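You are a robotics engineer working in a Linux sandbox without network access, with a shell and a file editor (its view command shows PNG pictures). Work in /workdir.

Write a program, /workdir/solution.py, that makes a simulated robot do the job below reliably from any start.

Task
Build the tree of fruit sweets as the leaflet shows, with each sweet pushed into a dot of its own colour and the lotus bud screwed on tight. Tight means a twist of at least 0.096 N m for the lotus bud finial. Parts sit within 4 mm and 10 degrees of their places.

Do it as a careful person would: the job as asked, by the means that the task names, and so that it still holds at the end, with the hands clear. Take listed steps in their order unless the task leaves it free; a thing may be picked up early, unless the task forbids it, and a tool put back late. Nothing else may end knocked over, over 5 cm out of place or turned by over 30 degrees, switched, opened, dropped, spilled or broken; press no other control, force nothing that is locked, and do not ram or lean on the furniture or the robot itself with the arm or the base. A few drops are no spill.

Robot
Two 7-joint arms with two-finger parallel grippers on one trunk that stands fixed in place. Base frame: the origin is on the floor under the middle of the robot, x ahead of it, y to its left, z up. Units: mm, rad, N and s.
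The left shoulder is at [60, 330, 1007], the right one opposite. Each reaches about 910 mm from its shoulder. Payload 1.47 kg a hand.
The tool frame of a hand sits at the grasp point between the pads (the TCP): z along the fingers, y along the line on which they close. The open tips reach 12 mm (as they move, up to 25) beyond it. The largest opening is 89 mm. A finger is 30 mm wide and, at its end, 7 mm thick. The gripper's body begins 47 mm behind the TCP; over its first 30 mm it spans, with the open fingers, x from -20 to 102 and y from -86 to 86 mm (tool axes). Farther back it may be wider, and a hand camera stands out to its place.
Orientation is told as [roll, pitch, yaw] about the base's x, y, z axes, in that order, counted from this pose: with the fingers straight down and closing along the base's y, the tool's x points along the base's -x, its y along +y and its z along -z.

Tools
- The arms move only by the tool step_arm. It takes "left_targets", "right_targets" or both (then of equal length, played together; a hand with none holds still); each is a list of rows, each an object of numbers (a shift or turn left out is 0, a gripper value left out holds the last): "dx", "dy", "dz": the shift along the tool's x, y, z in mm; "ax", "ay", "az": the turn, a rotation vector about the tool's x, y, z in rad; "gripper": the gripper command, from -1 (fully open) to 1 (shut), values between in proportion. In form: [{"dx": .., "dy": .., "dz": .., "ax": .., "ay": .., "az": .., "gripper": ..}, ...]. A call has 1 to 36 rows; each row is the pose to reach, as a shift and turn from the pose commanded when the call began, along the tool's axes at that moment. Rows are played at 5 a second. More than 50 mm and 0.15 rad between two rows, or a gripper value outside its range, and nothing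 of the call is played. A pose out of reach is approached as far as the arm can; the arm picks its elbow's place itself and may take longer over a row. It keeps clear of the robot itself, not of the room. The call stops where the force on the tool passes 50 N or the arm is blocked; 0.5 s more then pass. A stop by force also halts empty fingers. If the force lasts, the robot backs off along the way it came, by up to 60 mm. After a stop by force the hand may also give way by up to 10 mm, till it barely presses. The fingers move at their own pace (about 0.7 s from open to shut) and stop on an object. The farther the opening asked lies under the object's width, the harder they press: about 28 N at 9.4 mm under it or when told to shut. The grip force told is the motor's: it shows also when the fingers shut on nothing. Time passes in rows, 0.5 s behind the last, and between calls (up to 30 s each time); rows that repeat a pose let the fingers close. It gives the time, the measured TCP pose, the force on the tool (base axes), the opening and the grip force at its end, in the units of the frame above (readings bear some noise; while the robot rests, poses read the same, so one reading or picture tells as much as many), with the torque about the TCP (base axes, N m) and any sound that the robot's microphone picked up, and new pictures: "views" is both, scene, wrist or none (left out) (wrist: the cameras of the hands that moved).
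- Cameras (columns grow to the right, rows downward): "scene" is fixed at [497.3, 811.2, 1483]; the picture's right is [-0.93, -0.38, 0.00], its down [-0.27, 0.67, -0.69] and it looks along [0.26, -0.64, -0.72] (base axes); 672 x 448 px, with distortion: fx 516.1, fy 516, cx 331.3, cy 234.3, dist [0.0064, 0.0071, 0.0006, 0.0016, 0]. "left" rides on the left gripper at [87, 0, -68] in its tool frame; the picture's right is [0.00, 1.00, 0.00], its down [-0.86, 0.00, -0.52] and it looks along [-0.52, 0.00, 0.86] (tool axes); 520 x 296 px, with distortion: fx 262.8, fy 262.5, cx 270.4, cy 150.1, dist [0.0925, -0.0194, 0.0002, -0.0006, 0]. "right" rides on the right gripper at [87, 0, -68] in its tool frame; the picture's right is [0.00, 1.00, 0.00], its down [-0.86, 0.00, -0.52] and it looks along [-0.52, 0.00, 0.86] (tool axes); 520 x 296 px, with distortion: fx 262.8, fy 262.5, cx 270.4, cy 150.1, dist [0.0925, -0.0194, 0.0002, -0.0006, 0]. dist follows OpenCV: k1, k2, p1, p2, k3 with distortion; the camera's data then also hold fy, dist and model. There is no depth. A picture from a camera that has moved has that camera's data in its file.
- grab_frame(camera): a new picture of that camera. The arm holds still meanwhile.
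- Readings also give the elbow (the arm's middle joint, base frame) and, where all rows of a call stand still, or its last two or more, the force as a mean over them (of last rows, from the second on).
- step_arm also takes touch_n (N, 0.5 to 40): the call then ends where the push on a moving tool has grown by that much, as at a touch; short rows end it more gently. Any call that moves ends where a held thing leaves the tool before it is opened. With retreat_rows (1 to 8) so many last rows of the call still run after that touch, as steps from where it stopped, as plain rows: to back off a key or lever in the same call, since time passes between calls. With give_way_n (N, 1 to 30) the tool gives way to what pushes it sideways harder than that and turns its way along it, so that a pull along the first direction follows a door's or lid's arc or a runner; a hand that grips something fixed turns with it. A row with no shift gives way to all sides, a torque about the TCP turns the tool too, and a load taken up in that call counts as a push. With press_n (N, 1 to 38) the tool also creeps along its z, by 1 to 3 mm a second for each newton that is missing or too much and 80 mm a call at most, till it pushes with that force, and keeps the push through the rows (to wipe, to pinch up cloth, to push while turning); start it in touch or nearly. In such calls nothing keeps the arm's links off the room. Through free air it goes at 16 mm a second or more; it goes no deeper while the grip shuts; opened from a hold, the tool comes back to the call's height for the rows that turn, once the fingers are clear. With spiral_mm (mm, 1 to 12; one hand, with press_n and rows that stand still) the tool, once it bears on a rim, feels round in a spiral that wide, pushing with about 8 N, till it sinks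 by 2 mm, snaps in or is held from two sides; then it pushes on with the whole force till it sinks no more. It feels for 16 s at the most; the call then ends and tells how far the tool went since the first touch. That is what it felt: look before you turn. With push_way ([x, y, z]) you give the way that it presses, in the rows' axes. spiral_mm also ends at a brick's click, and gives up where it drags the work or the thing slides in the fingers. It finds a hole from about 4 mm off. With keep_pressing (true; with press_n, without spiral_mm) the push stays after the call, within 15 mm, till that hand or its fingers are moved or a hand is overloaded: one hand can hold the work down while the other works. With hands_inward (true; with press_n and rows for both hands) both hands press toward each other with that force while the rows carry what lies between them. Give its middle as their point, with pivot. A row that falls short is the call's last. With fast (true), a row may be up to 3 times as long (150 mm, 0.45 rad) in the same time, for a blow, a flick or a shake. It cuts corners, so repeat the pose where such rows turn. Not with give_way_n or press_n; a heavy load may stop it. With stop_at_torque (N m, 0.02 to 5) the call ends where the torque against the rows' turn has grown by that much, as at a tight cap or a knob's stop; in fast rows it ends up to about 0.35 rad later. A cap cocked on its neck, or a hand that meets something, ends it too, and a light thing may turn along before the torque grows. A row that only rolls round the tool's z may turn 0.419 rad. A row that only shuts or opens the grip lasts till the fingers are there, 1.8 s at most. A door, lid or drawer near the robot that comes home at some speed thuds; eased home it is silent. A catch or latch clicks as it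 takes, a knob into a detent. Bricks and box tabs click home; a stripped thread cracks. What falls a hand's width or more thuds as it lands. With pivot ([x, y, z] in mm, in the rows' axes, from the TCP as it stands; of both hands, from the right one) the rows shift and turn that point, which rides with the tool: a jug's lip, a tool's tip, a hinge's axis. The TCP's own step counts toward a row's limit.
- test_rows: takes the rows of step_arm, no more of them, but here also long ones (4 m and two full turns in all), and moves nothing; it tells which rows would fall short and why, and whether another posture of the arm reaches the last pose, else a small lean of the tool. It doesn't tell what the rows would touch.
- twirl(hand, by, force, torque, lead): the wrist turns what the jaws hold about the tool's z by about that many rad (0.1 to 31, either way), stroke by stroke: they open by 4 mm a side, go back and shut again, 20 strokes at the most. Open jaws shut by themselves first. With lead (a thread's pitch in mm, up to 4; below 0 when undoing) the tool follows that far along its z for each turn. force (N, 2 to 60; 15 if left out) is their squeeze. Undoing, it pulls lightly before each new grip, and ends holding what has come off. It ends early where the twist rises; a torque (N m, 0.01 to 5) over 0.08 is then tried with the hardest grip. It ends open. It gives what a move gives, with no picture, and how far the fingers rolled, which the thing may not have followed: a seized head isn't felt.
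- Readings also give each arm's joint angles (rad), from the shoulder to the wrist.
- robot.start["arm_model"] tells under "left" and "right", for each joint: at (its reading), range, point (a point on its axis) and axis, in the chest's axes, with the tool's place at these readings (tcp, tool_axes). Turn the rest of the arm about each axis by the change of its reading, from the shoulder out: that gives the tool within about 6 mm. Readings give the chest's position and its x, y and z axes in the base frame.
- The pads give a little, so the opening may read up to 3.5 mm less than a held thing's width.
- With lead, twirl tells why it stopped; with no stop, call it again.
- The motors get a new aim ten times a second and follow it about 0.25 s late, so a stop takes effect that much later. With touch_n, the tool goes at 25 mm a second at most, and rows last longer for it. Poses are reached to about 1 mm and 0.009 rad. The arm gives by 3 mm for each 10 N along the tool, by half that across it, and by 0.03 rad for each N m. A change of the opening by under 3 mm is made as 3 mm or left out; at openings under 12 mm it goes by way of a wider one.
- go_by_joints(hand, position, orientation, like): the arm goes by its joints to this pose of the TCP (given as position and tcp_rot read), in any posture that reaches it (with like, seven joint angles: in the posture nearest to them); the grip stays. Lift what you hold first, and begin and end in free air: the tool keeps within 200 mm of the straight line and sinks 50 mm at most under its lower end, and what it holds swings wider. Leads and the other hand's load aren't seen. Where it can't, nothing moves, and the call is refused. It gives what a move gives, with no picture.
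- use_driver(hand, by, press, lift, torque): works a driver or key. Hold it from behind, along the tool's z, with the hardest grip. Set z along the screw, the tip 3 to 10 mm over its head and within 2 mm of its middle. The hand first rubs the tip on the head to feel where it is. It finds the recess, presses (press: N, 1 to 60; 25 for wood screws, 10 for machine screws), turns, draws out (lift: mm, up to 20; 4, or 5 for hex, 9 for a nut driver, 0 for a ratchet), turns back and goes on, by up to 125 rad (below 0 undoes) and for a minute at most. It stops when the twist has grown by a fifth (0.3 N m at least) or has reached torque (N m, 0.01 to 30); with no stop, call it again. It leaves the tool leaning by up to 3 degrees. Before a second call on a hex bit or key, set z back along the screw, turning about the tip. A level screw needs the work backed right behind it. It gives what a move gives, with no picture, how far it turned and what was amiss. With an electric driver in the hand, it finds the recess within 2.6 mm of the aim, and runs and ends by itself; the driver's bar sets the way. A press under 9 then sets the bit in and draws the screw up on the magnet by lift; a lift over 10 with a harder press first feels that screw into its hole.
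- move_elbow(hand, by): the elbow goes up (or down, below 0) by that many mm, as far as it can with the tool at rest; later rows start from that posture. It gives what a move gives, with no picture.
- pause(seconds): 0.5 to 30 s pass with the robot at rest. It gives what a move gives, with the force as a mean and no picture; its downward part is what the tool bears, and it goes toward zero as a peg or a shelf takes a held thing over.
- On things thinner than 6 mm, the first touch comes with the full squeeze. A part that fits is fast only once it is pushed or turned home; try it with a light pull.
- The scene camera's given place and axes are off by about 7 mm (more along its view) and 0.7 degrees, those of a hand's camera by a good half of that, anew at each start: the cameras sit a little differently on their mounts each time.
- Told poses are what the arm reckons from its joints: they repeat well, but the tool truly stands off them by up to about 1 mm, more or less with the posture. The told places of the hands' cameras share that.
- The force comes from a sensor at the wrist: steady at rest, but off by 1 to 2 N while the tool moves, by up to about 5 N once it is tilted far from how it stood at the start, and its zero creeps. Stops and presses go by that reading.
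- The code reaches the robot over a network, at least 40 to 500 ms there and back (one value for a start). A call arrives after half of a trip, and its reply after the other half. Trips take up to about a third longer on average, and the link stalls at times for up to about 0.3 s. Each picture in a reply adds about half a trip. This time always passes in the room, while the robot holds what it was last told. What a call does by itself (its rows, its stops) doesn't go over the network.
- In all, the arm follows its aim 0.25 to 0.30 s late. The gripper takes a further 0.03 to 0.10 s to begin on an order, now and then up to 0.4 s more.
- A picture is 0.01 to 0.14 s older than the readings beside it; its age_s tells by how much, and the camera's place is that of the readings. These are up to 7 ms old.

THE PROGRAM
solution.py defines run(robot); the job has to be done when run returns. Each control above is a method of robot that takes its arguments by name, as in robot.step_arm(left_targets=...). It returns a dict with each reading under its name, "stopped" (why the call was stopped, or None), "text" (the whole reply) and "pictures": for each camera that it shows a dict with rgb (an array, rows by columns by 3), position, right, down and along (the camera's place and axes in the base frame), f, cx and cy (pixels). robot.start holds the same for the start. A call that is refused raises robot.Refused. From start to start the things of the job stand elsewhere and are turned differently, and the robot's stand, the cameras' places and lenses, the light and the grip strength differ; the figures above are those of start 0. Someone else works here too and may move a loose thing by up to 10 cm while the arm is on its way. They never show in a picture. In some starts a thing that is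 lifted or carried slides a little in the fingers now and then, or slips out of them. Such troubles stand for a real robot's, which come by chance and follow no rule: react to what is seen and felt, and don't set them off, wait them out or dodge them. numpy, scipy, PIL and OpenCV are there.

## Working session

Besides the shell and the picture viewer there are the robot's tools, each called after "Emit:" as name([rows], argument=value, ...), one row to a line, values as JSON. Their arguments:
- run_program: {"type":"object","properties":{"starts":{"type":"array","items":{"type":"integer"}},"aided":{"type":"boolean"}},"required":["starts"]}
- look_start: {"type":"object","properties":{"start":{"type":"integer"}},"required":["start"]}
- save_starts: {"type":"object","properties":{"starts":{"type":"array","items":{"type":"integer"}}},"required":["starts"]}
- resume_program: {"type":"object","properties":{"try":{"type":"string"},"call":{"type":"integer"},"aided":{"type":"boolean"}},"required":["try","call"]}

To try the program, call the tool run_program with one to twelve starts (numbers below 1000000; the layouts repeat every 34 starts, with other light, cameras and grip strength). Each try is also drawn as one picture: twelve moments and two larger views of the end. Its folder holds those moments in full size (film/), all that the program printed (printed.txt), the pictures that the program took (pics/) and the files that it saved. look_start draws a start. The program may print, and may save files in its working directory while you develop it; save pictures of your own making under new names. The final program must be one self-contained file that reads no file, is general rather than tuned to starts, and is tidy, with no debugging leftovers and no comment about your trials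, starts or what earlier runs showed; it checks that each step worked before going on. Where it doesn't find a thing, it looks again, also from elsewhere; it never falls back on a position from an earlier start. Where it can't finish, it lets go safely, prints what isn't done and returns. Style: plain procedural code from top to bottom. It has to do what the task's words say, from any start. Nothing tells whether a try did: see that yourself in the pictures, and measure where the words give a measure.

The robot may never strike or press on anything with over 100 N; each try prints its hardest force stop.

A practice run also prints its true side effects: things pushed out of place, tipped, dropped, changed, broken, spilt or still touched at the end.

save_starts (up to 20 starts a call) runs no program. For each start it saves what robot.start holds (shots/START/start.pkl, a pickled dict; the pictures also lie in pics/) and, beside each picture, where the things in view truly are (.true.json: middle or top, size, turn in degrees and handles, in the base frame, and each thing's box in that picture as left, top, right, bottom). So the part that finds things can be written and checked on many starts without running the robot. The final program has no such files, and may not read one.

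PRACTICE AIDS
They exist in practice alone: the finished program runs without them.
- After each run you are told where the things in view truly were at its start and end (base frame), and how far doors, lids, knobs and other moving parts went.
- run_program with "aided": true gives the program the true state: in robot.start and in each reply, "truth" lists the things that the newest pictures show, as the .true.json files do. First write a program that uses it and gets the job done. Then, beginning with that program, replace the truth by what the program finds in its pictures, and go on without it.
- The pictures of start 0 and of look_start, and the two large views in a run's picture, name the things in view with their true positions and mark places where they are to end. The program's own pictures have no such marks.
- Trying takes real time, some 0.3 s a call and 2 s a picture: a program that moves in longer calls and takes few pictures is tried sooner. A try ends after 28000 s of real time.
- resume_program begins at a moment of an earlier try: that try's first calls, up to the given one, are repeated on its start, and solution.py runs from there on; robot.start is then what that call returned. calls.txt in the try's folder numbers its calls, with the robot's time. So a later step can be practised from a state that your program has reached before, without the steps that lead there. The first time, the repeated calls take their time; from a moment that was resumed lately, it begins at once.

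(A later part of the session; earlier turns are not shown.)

Emit:
run_program(starts=[512,513,514,515,516,517,518,519,520,521,522], aided=false)

```text
start 512: the program ran to its end; ended at 985 s after 364 calls; force stops 0; side effects: none; picture: runs/034_start512/film.png
truly, at the start (base frame, mm): gold pedestal middle [743.0, 161.0, 752.0], turned -69.0 degrees; large leaf tier middle [783.0, 395.0, 756.0], turned -87.0 degrees; mango sweet middle [633.0, -61.0, 751.0], turned -94.0 degrees; chilli sweet middle [674.0, -108.0, 754.0], turned -94.0 degrees; mango sweet middle [583.0, -145.0, 751.0], turned -94.0 degrees; chilli sweet middle [627.0, -149.0, 754.0], turned -94.0 degrees; mango sweet middle [589.0, -58.0, 751.0], turned -94.0 degrees; chilli sweet middle [667.0, -196.0, 754.0], turned -94.0 degrees; medium leaf tier middle [827.0, -52.0, 757.0], turned -88.0 degrees; orange sweet middle [637.0, -17.0, 746.0], turned -94.0 degrees; mangosteen sweet middle [677.0, -64.0, 747.0], turned -94.0 degrees; orange sweet middle [623.0, -193.0, 746.0], turned -94.0 degrees; mangosteen sweet middle [586.0, -102.0, 747.0], turned -94.0 degrees; orange sweet middle [681.0, -21.0, 746.0], turned -94.0 degrees; mangosteen sweet middle [579.0, -189.0, 747.0], turned -94.0 degrees; small leaf tier middle [587.0, 334.0, 756.0], turned -84.0 degrees
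truly, at the end (base frame, mm): large leaf tier middle [596.0, 157.0, 808.0], turned -71.0 degrees; mango sweet middle [581.0, 77.0, 797.0], turned -59.0 degrees; chilli sweet middle [518.0, 130.0, 800.0], turned -56.0 degrees; mango sweet middle [534.0, 211.0, 797.0], turned -53.0 degrees; chilli sweet middle [611.0, 238.0, 799.0], turned -75.0 degrees; mango sweet middle [674.0, 184.0, 796.0], turned -57.0 degrees; chilli sweet middle [658.0, 104.0, 799.0], turned -74.0 degrees; medium leaf tier middle [596.0, 157.0, 868.0], turned -73.0 degrees; orange sweet middle [632.0, 195.0, 851.0], turned -46.0 degrees; orange sweet middle [544.0, 170.0, 851.0], turned -86.0 degrees; mangosteen sweet middle [647.0, 145.0, 852.0], turned -76.0 degrees; orange sweet middle [611.0, 107.0, 851.0], turned -112.0 degrees; mangosteen sweet middle [560.0, 119.0, 852.0], turned -75.0 degrees; small leaf tier middle [596.0, 157.0, 928.0], turned -74.0 degrees; rose apple sweet middle [589.0, 125.0, 914.0], turned -34.0 degrees; rose apple sweet middle [629.0, 166.0, 914.0], turned -52.0 degrees
Done: the tree is built and the bud is tight.

start 513: the program ran to its end; ended at 824 s after 350 calls; force stops 0; side effects: none; picture: runs/034_start513/film.png
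truly, at the start (base frame, mm): gold pedestal middle [723.0, 166.0, 752.0], turned -88.0 degrees; large leaf tier middle [788.0, 405.0, 757.0], turned -98.0 degrees; mango sweet middle [605.0, -67.0, 751.0], turned -86.0 degrees; chilli sweet middle [651.0, -108.0, 754.0], turned -86.0 degrees; mango sweet middle [566.0, -158.0, 751.0], turned -86.0 degrees; chilli sweet middle [610.0, -155.0, 754.0], turned -86.0 degrees; mango sweet middle [561.0, -70.0, 751.0], turned -86.0 degrees; chilli sweet middle [657.0, -196.0, 754.0], turned -86.0 degrees; medium leaf tier middle [844.0, -70.0, 757.0], turned -108.0 degrees; orange sweet middle [602.0, -23.0, 746.0], turned -86.0 degrees; mangosteen sweet middle [648.0, -64.0, 747.0], turned -86.0 degrees; orange sweet middle [613.0, -199.0, 746.0], turned -86.0 degrees; mangosteen sweet middle [564.0, -114.0, 747.0], turned -86.0 degrees; orange sweet middle [645.0, -20.0, 746.0], turned -86.0 degrees; mangosteen sweet middle [569.0, -201.0, 747.0], turned -86.0 degrees; small leaf tier middle [596.0, 320.0, 756.0], turned -101.0 degrees
truly, at the end (base frame, mm): gold pedestal middle [598.0, 141.0, 752.0], turned -87.0 degrees; large leaf tier middle [598.0, 141.0, 808.0], turned -90.0 degrees; mango sweet middle [558.0, 70.0, 797.0], turned -63.0 degrees; chilli sweet middle [639.0, 212.0, 799.0], turned -79.0 degrees; mango sweet middle [680.0, 141.0, 796.0], turned -35.0 degrees; chilli sweet middle [640.0, 71.0, 799.0], turned -70.0 degrees; medium leaf tier middle [598.0, 141.0, 868.0], turned -92.0 degrees; orange sweet middle [645.0, 165.0, 851.0], turned -57.0 degrees; mangosteen sweet middle [642.0, 113.0, 852.0], turned -70.0 degrees; orange sweet middle [596.0, 89.0, 851.0], turned -45.0 degrees; mangosteen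 sweet middle [600.0, 194.0, 852.0], turned -115.0 degrees; orange sweet middle [554.0, 169.0, 851.0], turned -80.0 degrees; mangosteen sweet middle [552.0, 117.0, 852.0], turned -66.0 degrees; small leaf tier middle [599.0, 141.0, 928.0], turned -92.0 degrees; rose apple sweet middle [581.0, 113.0, 914.0], turned -53.0 degrees; rose apple sweet middle [632.0, 140.0, 914.0], turned -57.0 degrees
Done: the tree is built and the bud is tight.

start 514: the program ran to its end; ended at 886 s after 368 calls; force stops 0; side effects: none; picture: runs/034_start514/film.png
truly, at the start (base frame, mm): gold pedestal middle [742.0, 151.0, 752.0], turned -93.0 degrees; large leaf tier middle [778.0, 362.0, 756.0], turned -94.0 degrees; mango sweet middle [604.0, -108.0, 751.0], turned -85.0 degrees; chilli sweet middle [651.0, -148.0, 754.0], turned -85.0 degrees; mango sweet middle [568.0, -200.0, 751.0], turned -85.0 degrees; chilli sweet middle [612.0, -195.0, 754.0], turned -85.0 degrees; mango sweet middle [560.0, -112.0, 751.0], turned -85.0 degrees; chilli sweet middle [660.0, -235.0, 754.0], turned -85.0 degrees; medium leaf tier middle [804.0, -48.0, 757.0], turned -97.0 degrees; orange sweet middle [599.0, -64.0, 746.0], turned -85.0 degrees; mangosteen sweet middle [647.0, -104.0, 747.0], turned -85.0 degrees; orange sweet middle [616.0, -239.0, 746.0], turned -85.0 degrees; mangosteen sweet middle [564.0, -156.0, 747.0], turned -85.0 degrees; orange sweet middle [643.0, -60.0, 746.0], turned -85.0 degrees; mangosteen sweet middle [572.0, -243.0, 747.0], turned -85.0 degrees; small leaf tier middle [600.0, 346.0, 756.0], turned -88.0 degrees
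truly, at the end (base frame, mm): large leaf tier middle [590.0, 110.0, 808.0], turned -93.0 degrees; mango sweet middle [545.0, 42.0, 797.0], turned -56.0 degrees; chilli sweet middle [636.0, 179.0, 799.0], turned -66.0 degrees; mango sweet middle [672.0, 105.0, 796.0], turned -68.0 degrees; chilli sweet middle [626.0, 37.0, 799.0], turned -64.0 degrees; medium leaf tier middle [590.0, 110.0, 868.0], turned -96.0 degrees; orange sweet middle [638.0, 131.0, 851.0], turned -55.0 degrees; mangosteen sweet middle [632.0, 79.0, 852.0], turned -74.0 degrees; orange sweet middle [584.0, 58.0, 851.0], turned -51.0 degrees; mangosteen sweet middle [542.0, 89.0, 852.0], turned -62.0 degrees; small leaf tier middle [590.0, 110.0, 928.0], turned -96.0 degrees; rose apple sweet middle [570.0, 83.0, 914.0], turned -49.0 degrees; rose apple sweet middle [624.0, 106.0, 914.0], turned -55.0 degrees; rose apple sweet middle [576.0, 141.0, 914.0], turned -105.0 degrees; lotus bud finial middle [590.0, 110.0, 976.0], turned -130.0 degrees
Done: the tree is built and the bud is tight.

start 515: the program ran to its end; ended at 902 s after 341 calls; force stops 0; side effects: none; picture: runs/034_start515/film.png
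truly, at the start (base frame, mm): gold pedestal middle [714.0, 140.0, 752.0], turned -54.0 degrees; large leaf tier middle [790.0, 363.0, 756.0], turned -91.0 degrees; mango sweet middle [617.0, -48.0, 751.0], turned -83.0 degrees; chilli sweet middle [666.0, -86.0, 754.0], turned -83.0 degrees; mango sweet middle [585.0, -141.0, 751.0], turned -83.0 degrees; chilli sweet middle [628.0, -135.0, 754.0], turned -83.0 degrees; mango sweet middle [574.0, -53.0, 751.0], turned -83.0 degrees; chilli sweet middle [677.0, -173.0, 754.0], turned -83.0 degrees; medium leaf tier middle [794.0, -121.0, 757.0], turned -85.0 degrees; orange sweet middle [612.0, -4.0, 746.0], turned -83.0 degrees; mangosteen sweet middle [661.0, -42.0, 747.0], turned -83.0 degrees; orange sweet middle [634.0, -179.0, 746.0], turned -83.0 degrees; mangosteen sweet middle [579.0, -97.0, 747.0], turned -83.0 degrees; orange sweet middle [655.0, 1.0, 746.0], turned -83.0 degrees; mangosteen sweet middle [590.0, -184.0, 747.0], turned -83.0 degrees; small leaf tier middle [601.0, 340.0, 756.0], turned -103.0 degrees
truly, at the end (base frame, mm): gold pedestal middle [610.0, 165.0, 752.0], turned -54.0 degrees; large leaf tier middle [610.0, 165.0, 808.0], turned -57.0 degrees; mango sweet middle [614.0, 82.0, 797.0], turned -118.0 degrees; chilli sweet middle [684.0, 127.0, 799.0], turned -42.0 degrees; mango sweet middle [537.0, 202.0, 797.0], turned -50.0 degrees; chilli sweet middle [606.0, 247.0, 799.0], turned -28.0 degrees; mango sweet middle [679.0, 209.0, 796.0], turned -25.0 degrees; chilli sweet middle [542.0, 120.0, 800.0], turned -57.0 degrees; medium leaf tier middle [610.0, 165.0, 868.0], turned -60.0 degrees; orange sweet middle [636.0, 210.0, 851.0], turned -21.0 degrees; mangosteen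 sweet middle [583.0, 210.0, 852.0], turned -69.0 degrees; orange sweet middle [557.0, 165.0, 851.0], turned -74.0 degrees; mangosteen sweet middle [663.0, 164.0, 852.0], turned -70.0 degrees; orange sweet middle [636.0, 119.0, 851.0], turned -89.0 degrees; mangosteen sweet middle [584.0, 119.0, 852.0], turned -66.0 degrees; small leaf tier middle [610.0, 165.0, 928.0], turned -179.0 degrees
Done: the tree is built and the bud is tight.

start 516: the program ran to its end; ended at 935 s after 361 calls; force stops 0; side effects: none; picture: runs/034_start516/film.png
truly, at the start (base frame, mm): gold pedestal middle [745.0, 166.0, 752.0], turned -91.0 degrees; large leaf tier middle [794.0, 403.0, 757.0], turned -101.0 degrees; mango sweet middle [605.0, -83.0, 751.0], turned -87.0 degrees; chilli sweet middle [652.0, -124.0, 754.0], turned -87.0 degrees; mango sweet middle [566.0, -173.0, 751.0], turned -87.0 degrees; chilli sweet middle [610.0, -171.0, 754.0], turned -87.0 degrees; mango sweet middle [561.0, -85.0, 751.0], turned -87.0 degrees; chilli sweet middle [656.0, -212.0, 754.0], turned -87.0 degrees; medium leaf tier middle [785.0, -111.0, 757.0], turned -99.0 degrees; orange sweet middle [603.0, -39.0, 746.0], turned -87.0 degrees; mangosteen sweet middle [649.0, -81.0, 747.0], turned -87.0 degrees; orange sweet middle [612.0, -215.0, 746.0], turned -87.0 degrees; mangosteen sweet middle [564.0, -129.0, 747.0], turned -87.0 degrees; orange sweet middle [647.0, -37.0, 746.0], turned -87.0 degrees; mangosteen sweet middle [568.0, -217.0, 747.0], turned -87.0 degrees; small leaf tier middle [593.0, 335.0, 756.0], turned -75.0 degrees
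truly, at the end (base frame, mm): large leaf tier middle [596.0, 129.0, 808.0], turned -93.0 degrees; chilli sweet middle [514.0, 133.0, 800.0], turned -64.0 degrees; mango sweet middle [552.0, 60.0, 797.0], turned -112.0 degrees; chilli sweet middle [640.0, 197.0, 799.0], turned -78.0 degrees; mango sweet middle [678.0, 125.0, 796.0], turned -37.0 degrees; chilli sweet middle [634.0, 56.0, 799.0], turned -68.0 degrees; medium leaf tier middle [596.0, 129.0, 868.0], turned -95.0 degrees; orange sweet middle [644.0, 150.0, 851.0], turned -58.0 degrees; mangosteen sweet middle [638.0, 98.0, 852.0], turned -72.0 degrees; orange sweet middle [591.0, 77.0, 851.0], turned -46.0 degrees; orange sweet middle [553.0, 159.0, 851.0], turned -80.0 degrees; mangosteen sweet middle [548.0, 107.0, 852.0], turned -65.0 degrees; small leaf tier middle [596.0, 128.0, 928.0], turned -95.0 degrees; rose apple sweet middle [576.0, 101.0, 914.0], turned -54.0 degrees; rose apple sweet middle [630.0, 125.0, 914.0], turned -59.0 degrees; rose apple sweet middle [581.0, 159.0, 914.0], turned -101.0 degrees
Done: the tree is built and the bud is tight.

start 517: the program ran to its end; ended at 931 s after 384 calls; force stops 0; side effects: none; picture: runs/034_start517/film.png
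truly, at the start (base frame, mm): gold pedestal middle [753.0, 176.0, 752.0], turned -87.0 degrees; large leaf tier middle [795.0, 387.0, 756.0], turned -93.0 degrees; mango sweet middle [600.0, -73.0, 751.0], turned -93.0 degrees; chilli sweet middle [642.0, -119.0, 754.0], turned -93.0 degrees; mango sweet middle [552.0, -159.0, 751.0], turned -93.0 degrees; chilli sweet middle [596.0, -161.0, 754.0], turned -93.0 degrees; mango sweet middle [556.0, -71.0, 751.0], turned -93.0 degrees; chilli sweet middle [638.0, -206.0, 754.0], turned -93.0 degrees; medium leaf tier middle [812.0, -41.0, 757.0], turned -96.0 degrees; orange sweet middle [602.0, -29.0, 746.0], turned -93.0 degrees; mangosteen sweet middle [644.0, -75.0, 747.0], turned -93.0 degrees; orange sweet middle [594.0, -204.0, 746.0], turned -93.0 degrees; mangosteen sweet middle [554.0, -115.0, 747.0], turned -93.0 degrees; orange sweet middle [646.0, -31.0, 746.0], turned -93.0 degrees; mangosteen sweet middle [550.0, -202.0, 747.0], turned -93.0 degrees; small leaf tier middle [593.0, 328.0, 756.0], turned -106.0 degrees
truly, at the end (base frame, mm): gold pedestal middle [592.0, 154.0, 752.0], turned -86.0 degrees; large leaf tier middle [592.0, 154.0, 808.0], turned -89.0 degrees; chilli sweet middle [510.0, 152.0, 800.0], turned -64.0 degrees; mango sweet middle [674.0, 155.0, 796.0], turned -61.0 degrees; chilli sweet middle [631.0, 225.0, 799.0], turned -75.0 degrees; mango sweet middle [552.0, 82.0, 797.0], turned -72.0 degrees; chilli sweet middle [634.0, 83.0, 799.0], turned -73.0 degrees; medium leaf tier middle [592.0, 154.0, 868.0], turned -92.0 degrees; orange sweet middle [638.0, 179.0, 851.0], turned -65.0 degrees; mangosteen sweet middle [636.0, 126.0, 852.0], turned -69.0 degrees; orange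 sweet middle [591.0, 101.0, 851.0], turned -51.0 degrees; orange sweet middle [547.0, 182.0, 851.0], turned -89.0 degrees; mangosteen sweet middle [545.0, 129.0, 852.0], turned -75.0 degrees; small leaf tier middle [592.0, 154.0, 928.0], turned -91.0 degrees; rose apple sweet middle [575.0, 125.0, 914.0], turned -58.0 degrees; rose apple sweet middle [626.0, 152.0, 914.0], turned -64.0 degrees
Done: the tree is built and the bud is tight.

start 518: the program ran to its end; ended at 1000 s after 366 calls; force stops 0; side effects: none; picture: runs/034_start518/film.png
truly, at the start (base frame, mm): gold pedestal middle [703.0, 128.0, 752.0], turned -61.0 degrees; large leaf tier middle [783.0, 409.0, 756.0], turned -89.0 degrees; mango sweet middle [612.0, -75.0, 751.0], turned -82.0 degrees; chilli sweet middle [662.0, -112.0, 754.0], turned -82.0 degrees; mango sweet middle [581.0, -168.0, 751.0], turned -82.0 degrees; chilli sweet middle [625.0, -162.0, 754.0], turned -82.0 degrees; mango sweet middle [569.0, -81.0, 751.0], turned -82.0 degrees; chilli sweet middle [675.0, -199.0, 754.0], turned -82.0 degrees; medium leaf tier middle [813.0, -111.0, 757.0], turned -88.0 degrees; orange sweet middle [606.0, -31.0, 746.0], turned -82.0 degrees; mangosteen sweet middle [656.0, -68.0, 747.0], turned -82.0 degrees; orange sweet middle [631.0, -205.0, 746.0], turned -82.0 degrees; mangosteen sweet middle [575.0, -124.0, 747.0], turned -82.0 degrees; orange sweet middle [649.0, -25.0, 746.0], turned -82.0 degrees; mangosteen sweet middle [588.0, -212.0, 747.0], turned -82.0 degrees; small leaf tier middle [600.0, 304.0, 756.0], turned -76.0 degrees
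truly, at the end (base frame, mm): gold pedestal middle [600.0, 141.0, 752.0], turned -60.0 degrees; large leaf tier middle [600.0, 141.0, 808.0], turned 177.0 degrees; chilli sweet middle [605.0, 222.0, 800.0], turned -42.0 degrees; mango sweet middle [595.0, 59.0, 796.0], turned -59.0 degrees; chilli sweet middle [669.0, 96.0, 799.0], turned -68.0 degrees; mango sweet middle [674.0, 178.0, 797.0], turned -60.0 degrees; chilli sweet middle [527.0, 104.0, 799.0], turned -56.0 degrees; medium leaf tier middle [600.0, 141.0, 868.0], turned -66.0 degrees; orange sweet middle [631.0, 184.0, 851.0], turned -39.0 degrees; orange sweet middle [548.0, 146.0, 851.0], turned -76.0 degrees; mangosteen sweet middle [652.0, 135.0, 852.0], turned -71.0 degrees; orange sweet middle [622.0, 92.0, 851.0], turned -88.0 degrees; mangosteen sweet middle [569.0, 98.0, 852.0], turned -63.0 degrees; small leaf tier middle [600.0, 141.0, 928.0], turned -65.0 degrees; rose apple sweet middle [597.0, 108.0, 914.0], turned -15.0 degrees; rose apple sweet middle [631.0, 155.0, 914.0], turned -27.0 degrees
Done: the tree is built and the bud is tight.

start 519: the program ran to its end; ended at 892 s after 364 calls; force stops 0; side effects: none; picture: runs/034_start519/film.png
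truly, at the start (base frame, mm): gold pedestal middle [753.0, 191.0, 752.0], turned -109.0 degrees; large leaf tier middle [768.0, 446.0, 756.0], turned -89.0 degrees; mango sweet middle [605.0, -36.0, 751.0], turned -95.0 degrees; chilli sweet middle [645.0, -83.0, 754.0], turned -95.0 degrees; mango sweet middle [554.0, -120.0, 751.0], turned -95.0 degrees; chilli sweet middle [598.0, -124.0, 754.0], turned -95.0 degrees; mango sweet middle [561.0, -32.0, 751.0], turned -95.0 degrees; chilli sweet middle [638.0, -171.0, 754.0], turned -95.0 degrees; medium leaf tier middle [779.0, -7.0, 757.0], turned -104.0 degrees; orange sweet middle [608.0, 8.0, 746.0], turned -95.0 degrees; mangosteen sweet middle [649.0, -39.0, 747.0], turned -95.0 degrees; orange sweet middle [595.0, -167.0, 746.0], turned -95.0 degrees; mangosteen sweet middle [558.0, -76.0, 747.0], turned -95.0 degrees; orange sweet middle [652.0, 5.0, 746.0], turned -95.0 degrees; mangosteen sweet middle [551.0, -164.0, 747.0], turned -95.0 degrees; small leaf tier middle [597.0, 248.0, 756.0], turned -96.0 degrees
truly, at the end (base frame, mm): gold pedestal middle [585.0, 184.0, 752.0], turned -115.0 degrees; large leaf tier middle [585.0, 184.0, 808.0], turned -118.0 degrees; mango sweet middle [515.0, 141.0, 797.0], turned -44.0 degrees; chilli sweet middle [588.0, 101.0, 799.0], turned -64.0 degrees; mango sweet middle [582.0, 265.0, 797.0], turned -44.0 degrees; chilli sweet middle [654.0, 227.0, 799.0], turned -85.0 degrees; mango sweet middle [657.0, 145.0, 796.0], turned -60.0 degrees; medium leaf tier middle [585.0, 184.0, 868.0], turned -121.0 degrees; orange sweet middle [637.0, 183.0, 851.0], turned -84.0 degrees; mangosteen sweet middle [611.0, 138.0, 852.0], turned -96.0 degrees; orange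 sweet middle [558.0, 138.0, 851.0], turned -73.0 degrees; mangosteen sweet middle [612.0, 229.0, 852.0], turned -29.0 degrees; orange sweet middle [558.0, 230.0, 851.0], turned -73.0 degrees; mangosteen sweet middle [532.0, 185.0, 852.0], turned -74.0 degrees; small leaf tier middle [585.0, 184.0, 928.0], turned -121.0 degrees; rose apple sweet middle [556.0, 168.0, 914.0], turned -87.0 degrees
Done: the tree is built and the bud is tight.

start 520: the program ran to its end; ended at 904 s after 359 calls; force stops 0; side effects: none; picture: runs/034_start520/film.png
truly, at the start (base frame, mm): gold pedestal middle [714.0, 170.0, 752.0], turned -55.0 degrees; large leaf tier middle [791.0, 440.0, 756.0], turned -90.0 degrees; mango sweet middle [616.0, -103.0, 751.0], turned -92.0 degrees; chilli sweet middle [658.0, -148.0, 754.0], turned -92.0 degrees; mango sweet middle [569.0, -189.0, 751.0], turned -92.0 degrees; chilli sweet middle [613.0, -191.0, 754.0], turned -92.0 degrees; mango sweet middle [572.0, -101.0, 751.0], turned -92.0 degrees; chilli sweet middle [655.0, -236.0, 754.0], turned -92.0 degrees; medium leaf tier middle [835.0, -34.0, 757.0], turned -67.0 degrees; orange sweet middle [617.0, -59.0, 746.0], turned -92.0 degrees; mangosteen sweet middle [660.0, -104.0, 747.0], turned -92.0 degrees; orange sweet middle [611.0, -235.0, 746.0], turned -92.0 degrees; mangosteen sweet middle [570.0, -145.0, 747.0], turned -92.0 degrees; orange sweet middle [661.0, -60.0, 746.0], turned -92.0 degrees; mangosteen sweet middle [567.0, -233.0, 747.0], turned -92.0 degrees; small leaf tier middle [591.0, 344.0, 756.0], turned -96.0 degrees
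truly, at the end (base frame, mm): large leaf tier middle [595.0, 127.0, 808.0], turned -174.0 degrees; mango sweet middle [604.0, 45.0, 796.0], turned -57.0 degrees; chilli sweet middle [670.0, 93.0, 799.0], turned -75.0 degrees; chilli sweet middle [529.0, 78.0, 799.0], turned -68.0 degrees; mango sweet middle [661.0, 174.0, 797.0], turned -60.0 degrees; chilli sweet middle [586.0, 208.0, 800.0], turned -58.0 degrees; medium leaf tier middle [595.0, 127.0, 868.0], turned -57.0 degrees; orange sweet middle [618.0, 173.0, 851.0], turned -27.0 degrees; mangosteen sweet middle [647.0, 129.0, 852.0], turned -69.0 degrees; orange sweet middle [624.0, 83.0, 851.0], turned -96.0 degrees; mangosteen sweet middle [571.0, 80.0, 852.0], turned -70.0 degrees; small leaf tier middle [594.0, 126.0, 928.0], turned -176.0 degrees; rose apple sweet middle [597.0, 93.0, 914.0], turned -18.0 degrees; rose apple sweet middle [622.0, 145.0, 914.0], turned -34.0 degrees; rose apple sweet middle [564.0, 141.0, 914.0], turned -75.0 degrees; lotus bud finial middle [594.0, 126.0, 976.0], turned -109.0 degrees
Done: the tree is built and the bud is tight.

start 521: the program ran to its end; ended at 949 s after 364 calls; force stops 0; side effects: none; picture: runs/034_start521/film.png
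truly, at the start (base frame, mm): gold pedestal middle [702.0, 170.0, 752.0], turned -110.0 degrees; large leaf tier middle [795.0, 401.0, 756.0], turned -82.0 degrees; mango sweet middle [607.0, -79.0, 751.0], turned -82.0 degrees; chilli sweet middle [656.0, -116.0, 754.0], turned -82.0 degrees; mango sweet middle [576.0, -172.0, 751.0], turned -82.0 degrees; chilli sweet middle [619.0, -166.0, 754.0], turned -82.0 degrees; mango sweet middle [563.0, -85.0, 751.0], turned -82.0 degrees; chilli sweet middle [669.0, -203.0, 754.0], turned -82.0 degrees; medium leaf tier middle [824.0, -100.0, 757.0], turned -91.0 degrees; orange sweet middle [601.0, -35.0, 746.0], turned -82.0 degrees; mangosteen sweet middle [650.0, -73.0, 747.0], turned -82.0 degrees; orange sweet middle [625.0, -210.0, 746.0], turned -82.0 degrees; mangosteen sweet middle [569.0, -129.0, 747.0], turned -82.0 degrees; orange sweet middle [644.0, -29.0, 746.0], turned -82.0 degrees; mangosteen sweet middle [582.0, -216.0, 747.0], turned -82.0 degrees; small leaf tier middle [593.0, 360.0, 756.0], turned -90.0 degrees
truly, at the end (base frame, mm): gold pedestal middle [596.0, 131.0, 752.0], turned -111.0 degrees; large leaf tier middle [596.0, 131.0, 808.0], turned -114.0 degrees; mango sweet middle [671.0, 98.0, 796.0], turned -68.0 degrees; chilli sweet middle [662.0, 179.0, 799.0], turned -70.0 degrees; mango sweet middle [530.0, 82.0, 797.0], turned -51.0 degrees; chilli sweet middle [605.0, 49.0, 799.0], turned -67.0 degrees; mango sweet middle [587.0, 212.0, 797.0], turned -59.0 degrees; medium leaf tier middle [596.0, 131.0, 868.0], turned -117.0 degrees; orange sweet middle [648.0, 134.0, 851.0], turned -76.0 degrees; mangosteen sweet middle [625.0, 87.0, 852.0], turned -73.0 degrees; orange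 sweet middle [572.0, 84.0, 851.0], turned -60.0 degrees; mangosteen sweet middle [620.0, 177.0, 852.0], turned -14.0 degrees; small leaf tier middle [596.0, 131.0, 928.0], turned -117.0 degrees; rose apple sweet middle [568.0, 113.0, 914.0], turned -64.0 degrees; rose apple sweet middle [594.0, 164.0, 914.0], turned -127.0 degrees; rose apple sweet middle [626.0, 116.0, 914.0], turned -68.0 degrees
Done: the tree is built and the bud is tight.

start 522: the program ran to its end; ended at 914 s after 366 calls; force stops 0; side effects: none; picture: runs/034_start522/film.png
truly, at the start (base frame, mm): gold pedestal middle [767.0, 168.0, 752.0], turned -111.0 degrees; large leaf tier middle [784.0, 444.0, 756.0], turned -80.0 degrees; mango sweet middle [600.0, -100.0, 751.0], turned -86.0 degrees; chilli sweet middle [647.0, -141.0, 754.0], turned -86.0 degrees; mango sweet middle [562.0, -191.0, 751.0], turned -86.0 degrees; chilli sweet middle [606.0, -188.0, 754.0], turned -86.0 degrees; mango sweet middle [556.0, -103.0, 751.0], turned -86.0 degrees; chilli sweet middle [653.0, -228.0, 754.0], turned -86.0 degrees; medium leaf tier middle [799.0, -15.0, 757.0], turned -97.0 degrees; orange sweet middle [597.0, -56.0, 746.0], turned -86.0 degrees; mangosteen sweet middle [644.0, -97.0, 747.0], turned -86.0 degrees; orange sweet middle [609.0, -231.0, 746.0], turned -86.0 degrees; mangosteen sweet middle [559.0, -147.0, 747.0], turned -86.0 degrees; orange sweet middle [641.0, -53.0, 746.0], turned -86.0 degrees; mangosteen sweet middle [565.0, -234.0, 747.0], turned -86.0 degrees; small leaf tier middle [579.0, 239.0, 756.0], turned -87.0 degrees
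truly, at the end (base frame, mm): gold pedestal middle [589.0, 117.0, 752.0], turned -111.0 degrees; large leaf tier middle [589.0, 117.0, 808.0], turned -114.0 degrees; mango sweet middle [580.0, 198.0, 797.0], turned -108.0 degrees; chilli sweet middle [654.0, 165.0, 799.0], turned -75.0 degrees; mango sweet middle [523.0, 69.0, 797.0], turned -56.0 degrees; chilli sweet middle [598.0, 35.0, 799.0], turned -70.0 degrees; mango sweet middle [664.0, 84.0, 796.0], turned -69.0 degrees; chilli sweet middle [514.0, 150.0, 800.0], turned -53.0 degrees; medium leaf tier middle [589.0, 117.0, 868.0], turned -116.0 degrees; orange sweet middle [641.0, 120.0, 851.0], turned -74.0 degrees; mangosteen sweet middle [617.0, 73.0, 852.0], turned -78.0 degrees; orange sweet middle [565.0, 70.0, 851.0], turned -66.0 degrees; mangosteen sweet middle [612.0, 164.0, 852.0], turned -11.0 degrees; orange sweet middle [560.0, 161.0, 851.0], turned -59.0 degrees; mangosteen sweet middle [536.0, 114.0, 852.0], turned -66.0 degrees; small leaf tier middle [589.0, 117.0, 928.0], turned -115.0 degrees
Done: the tree is built and the bud is tight.
```

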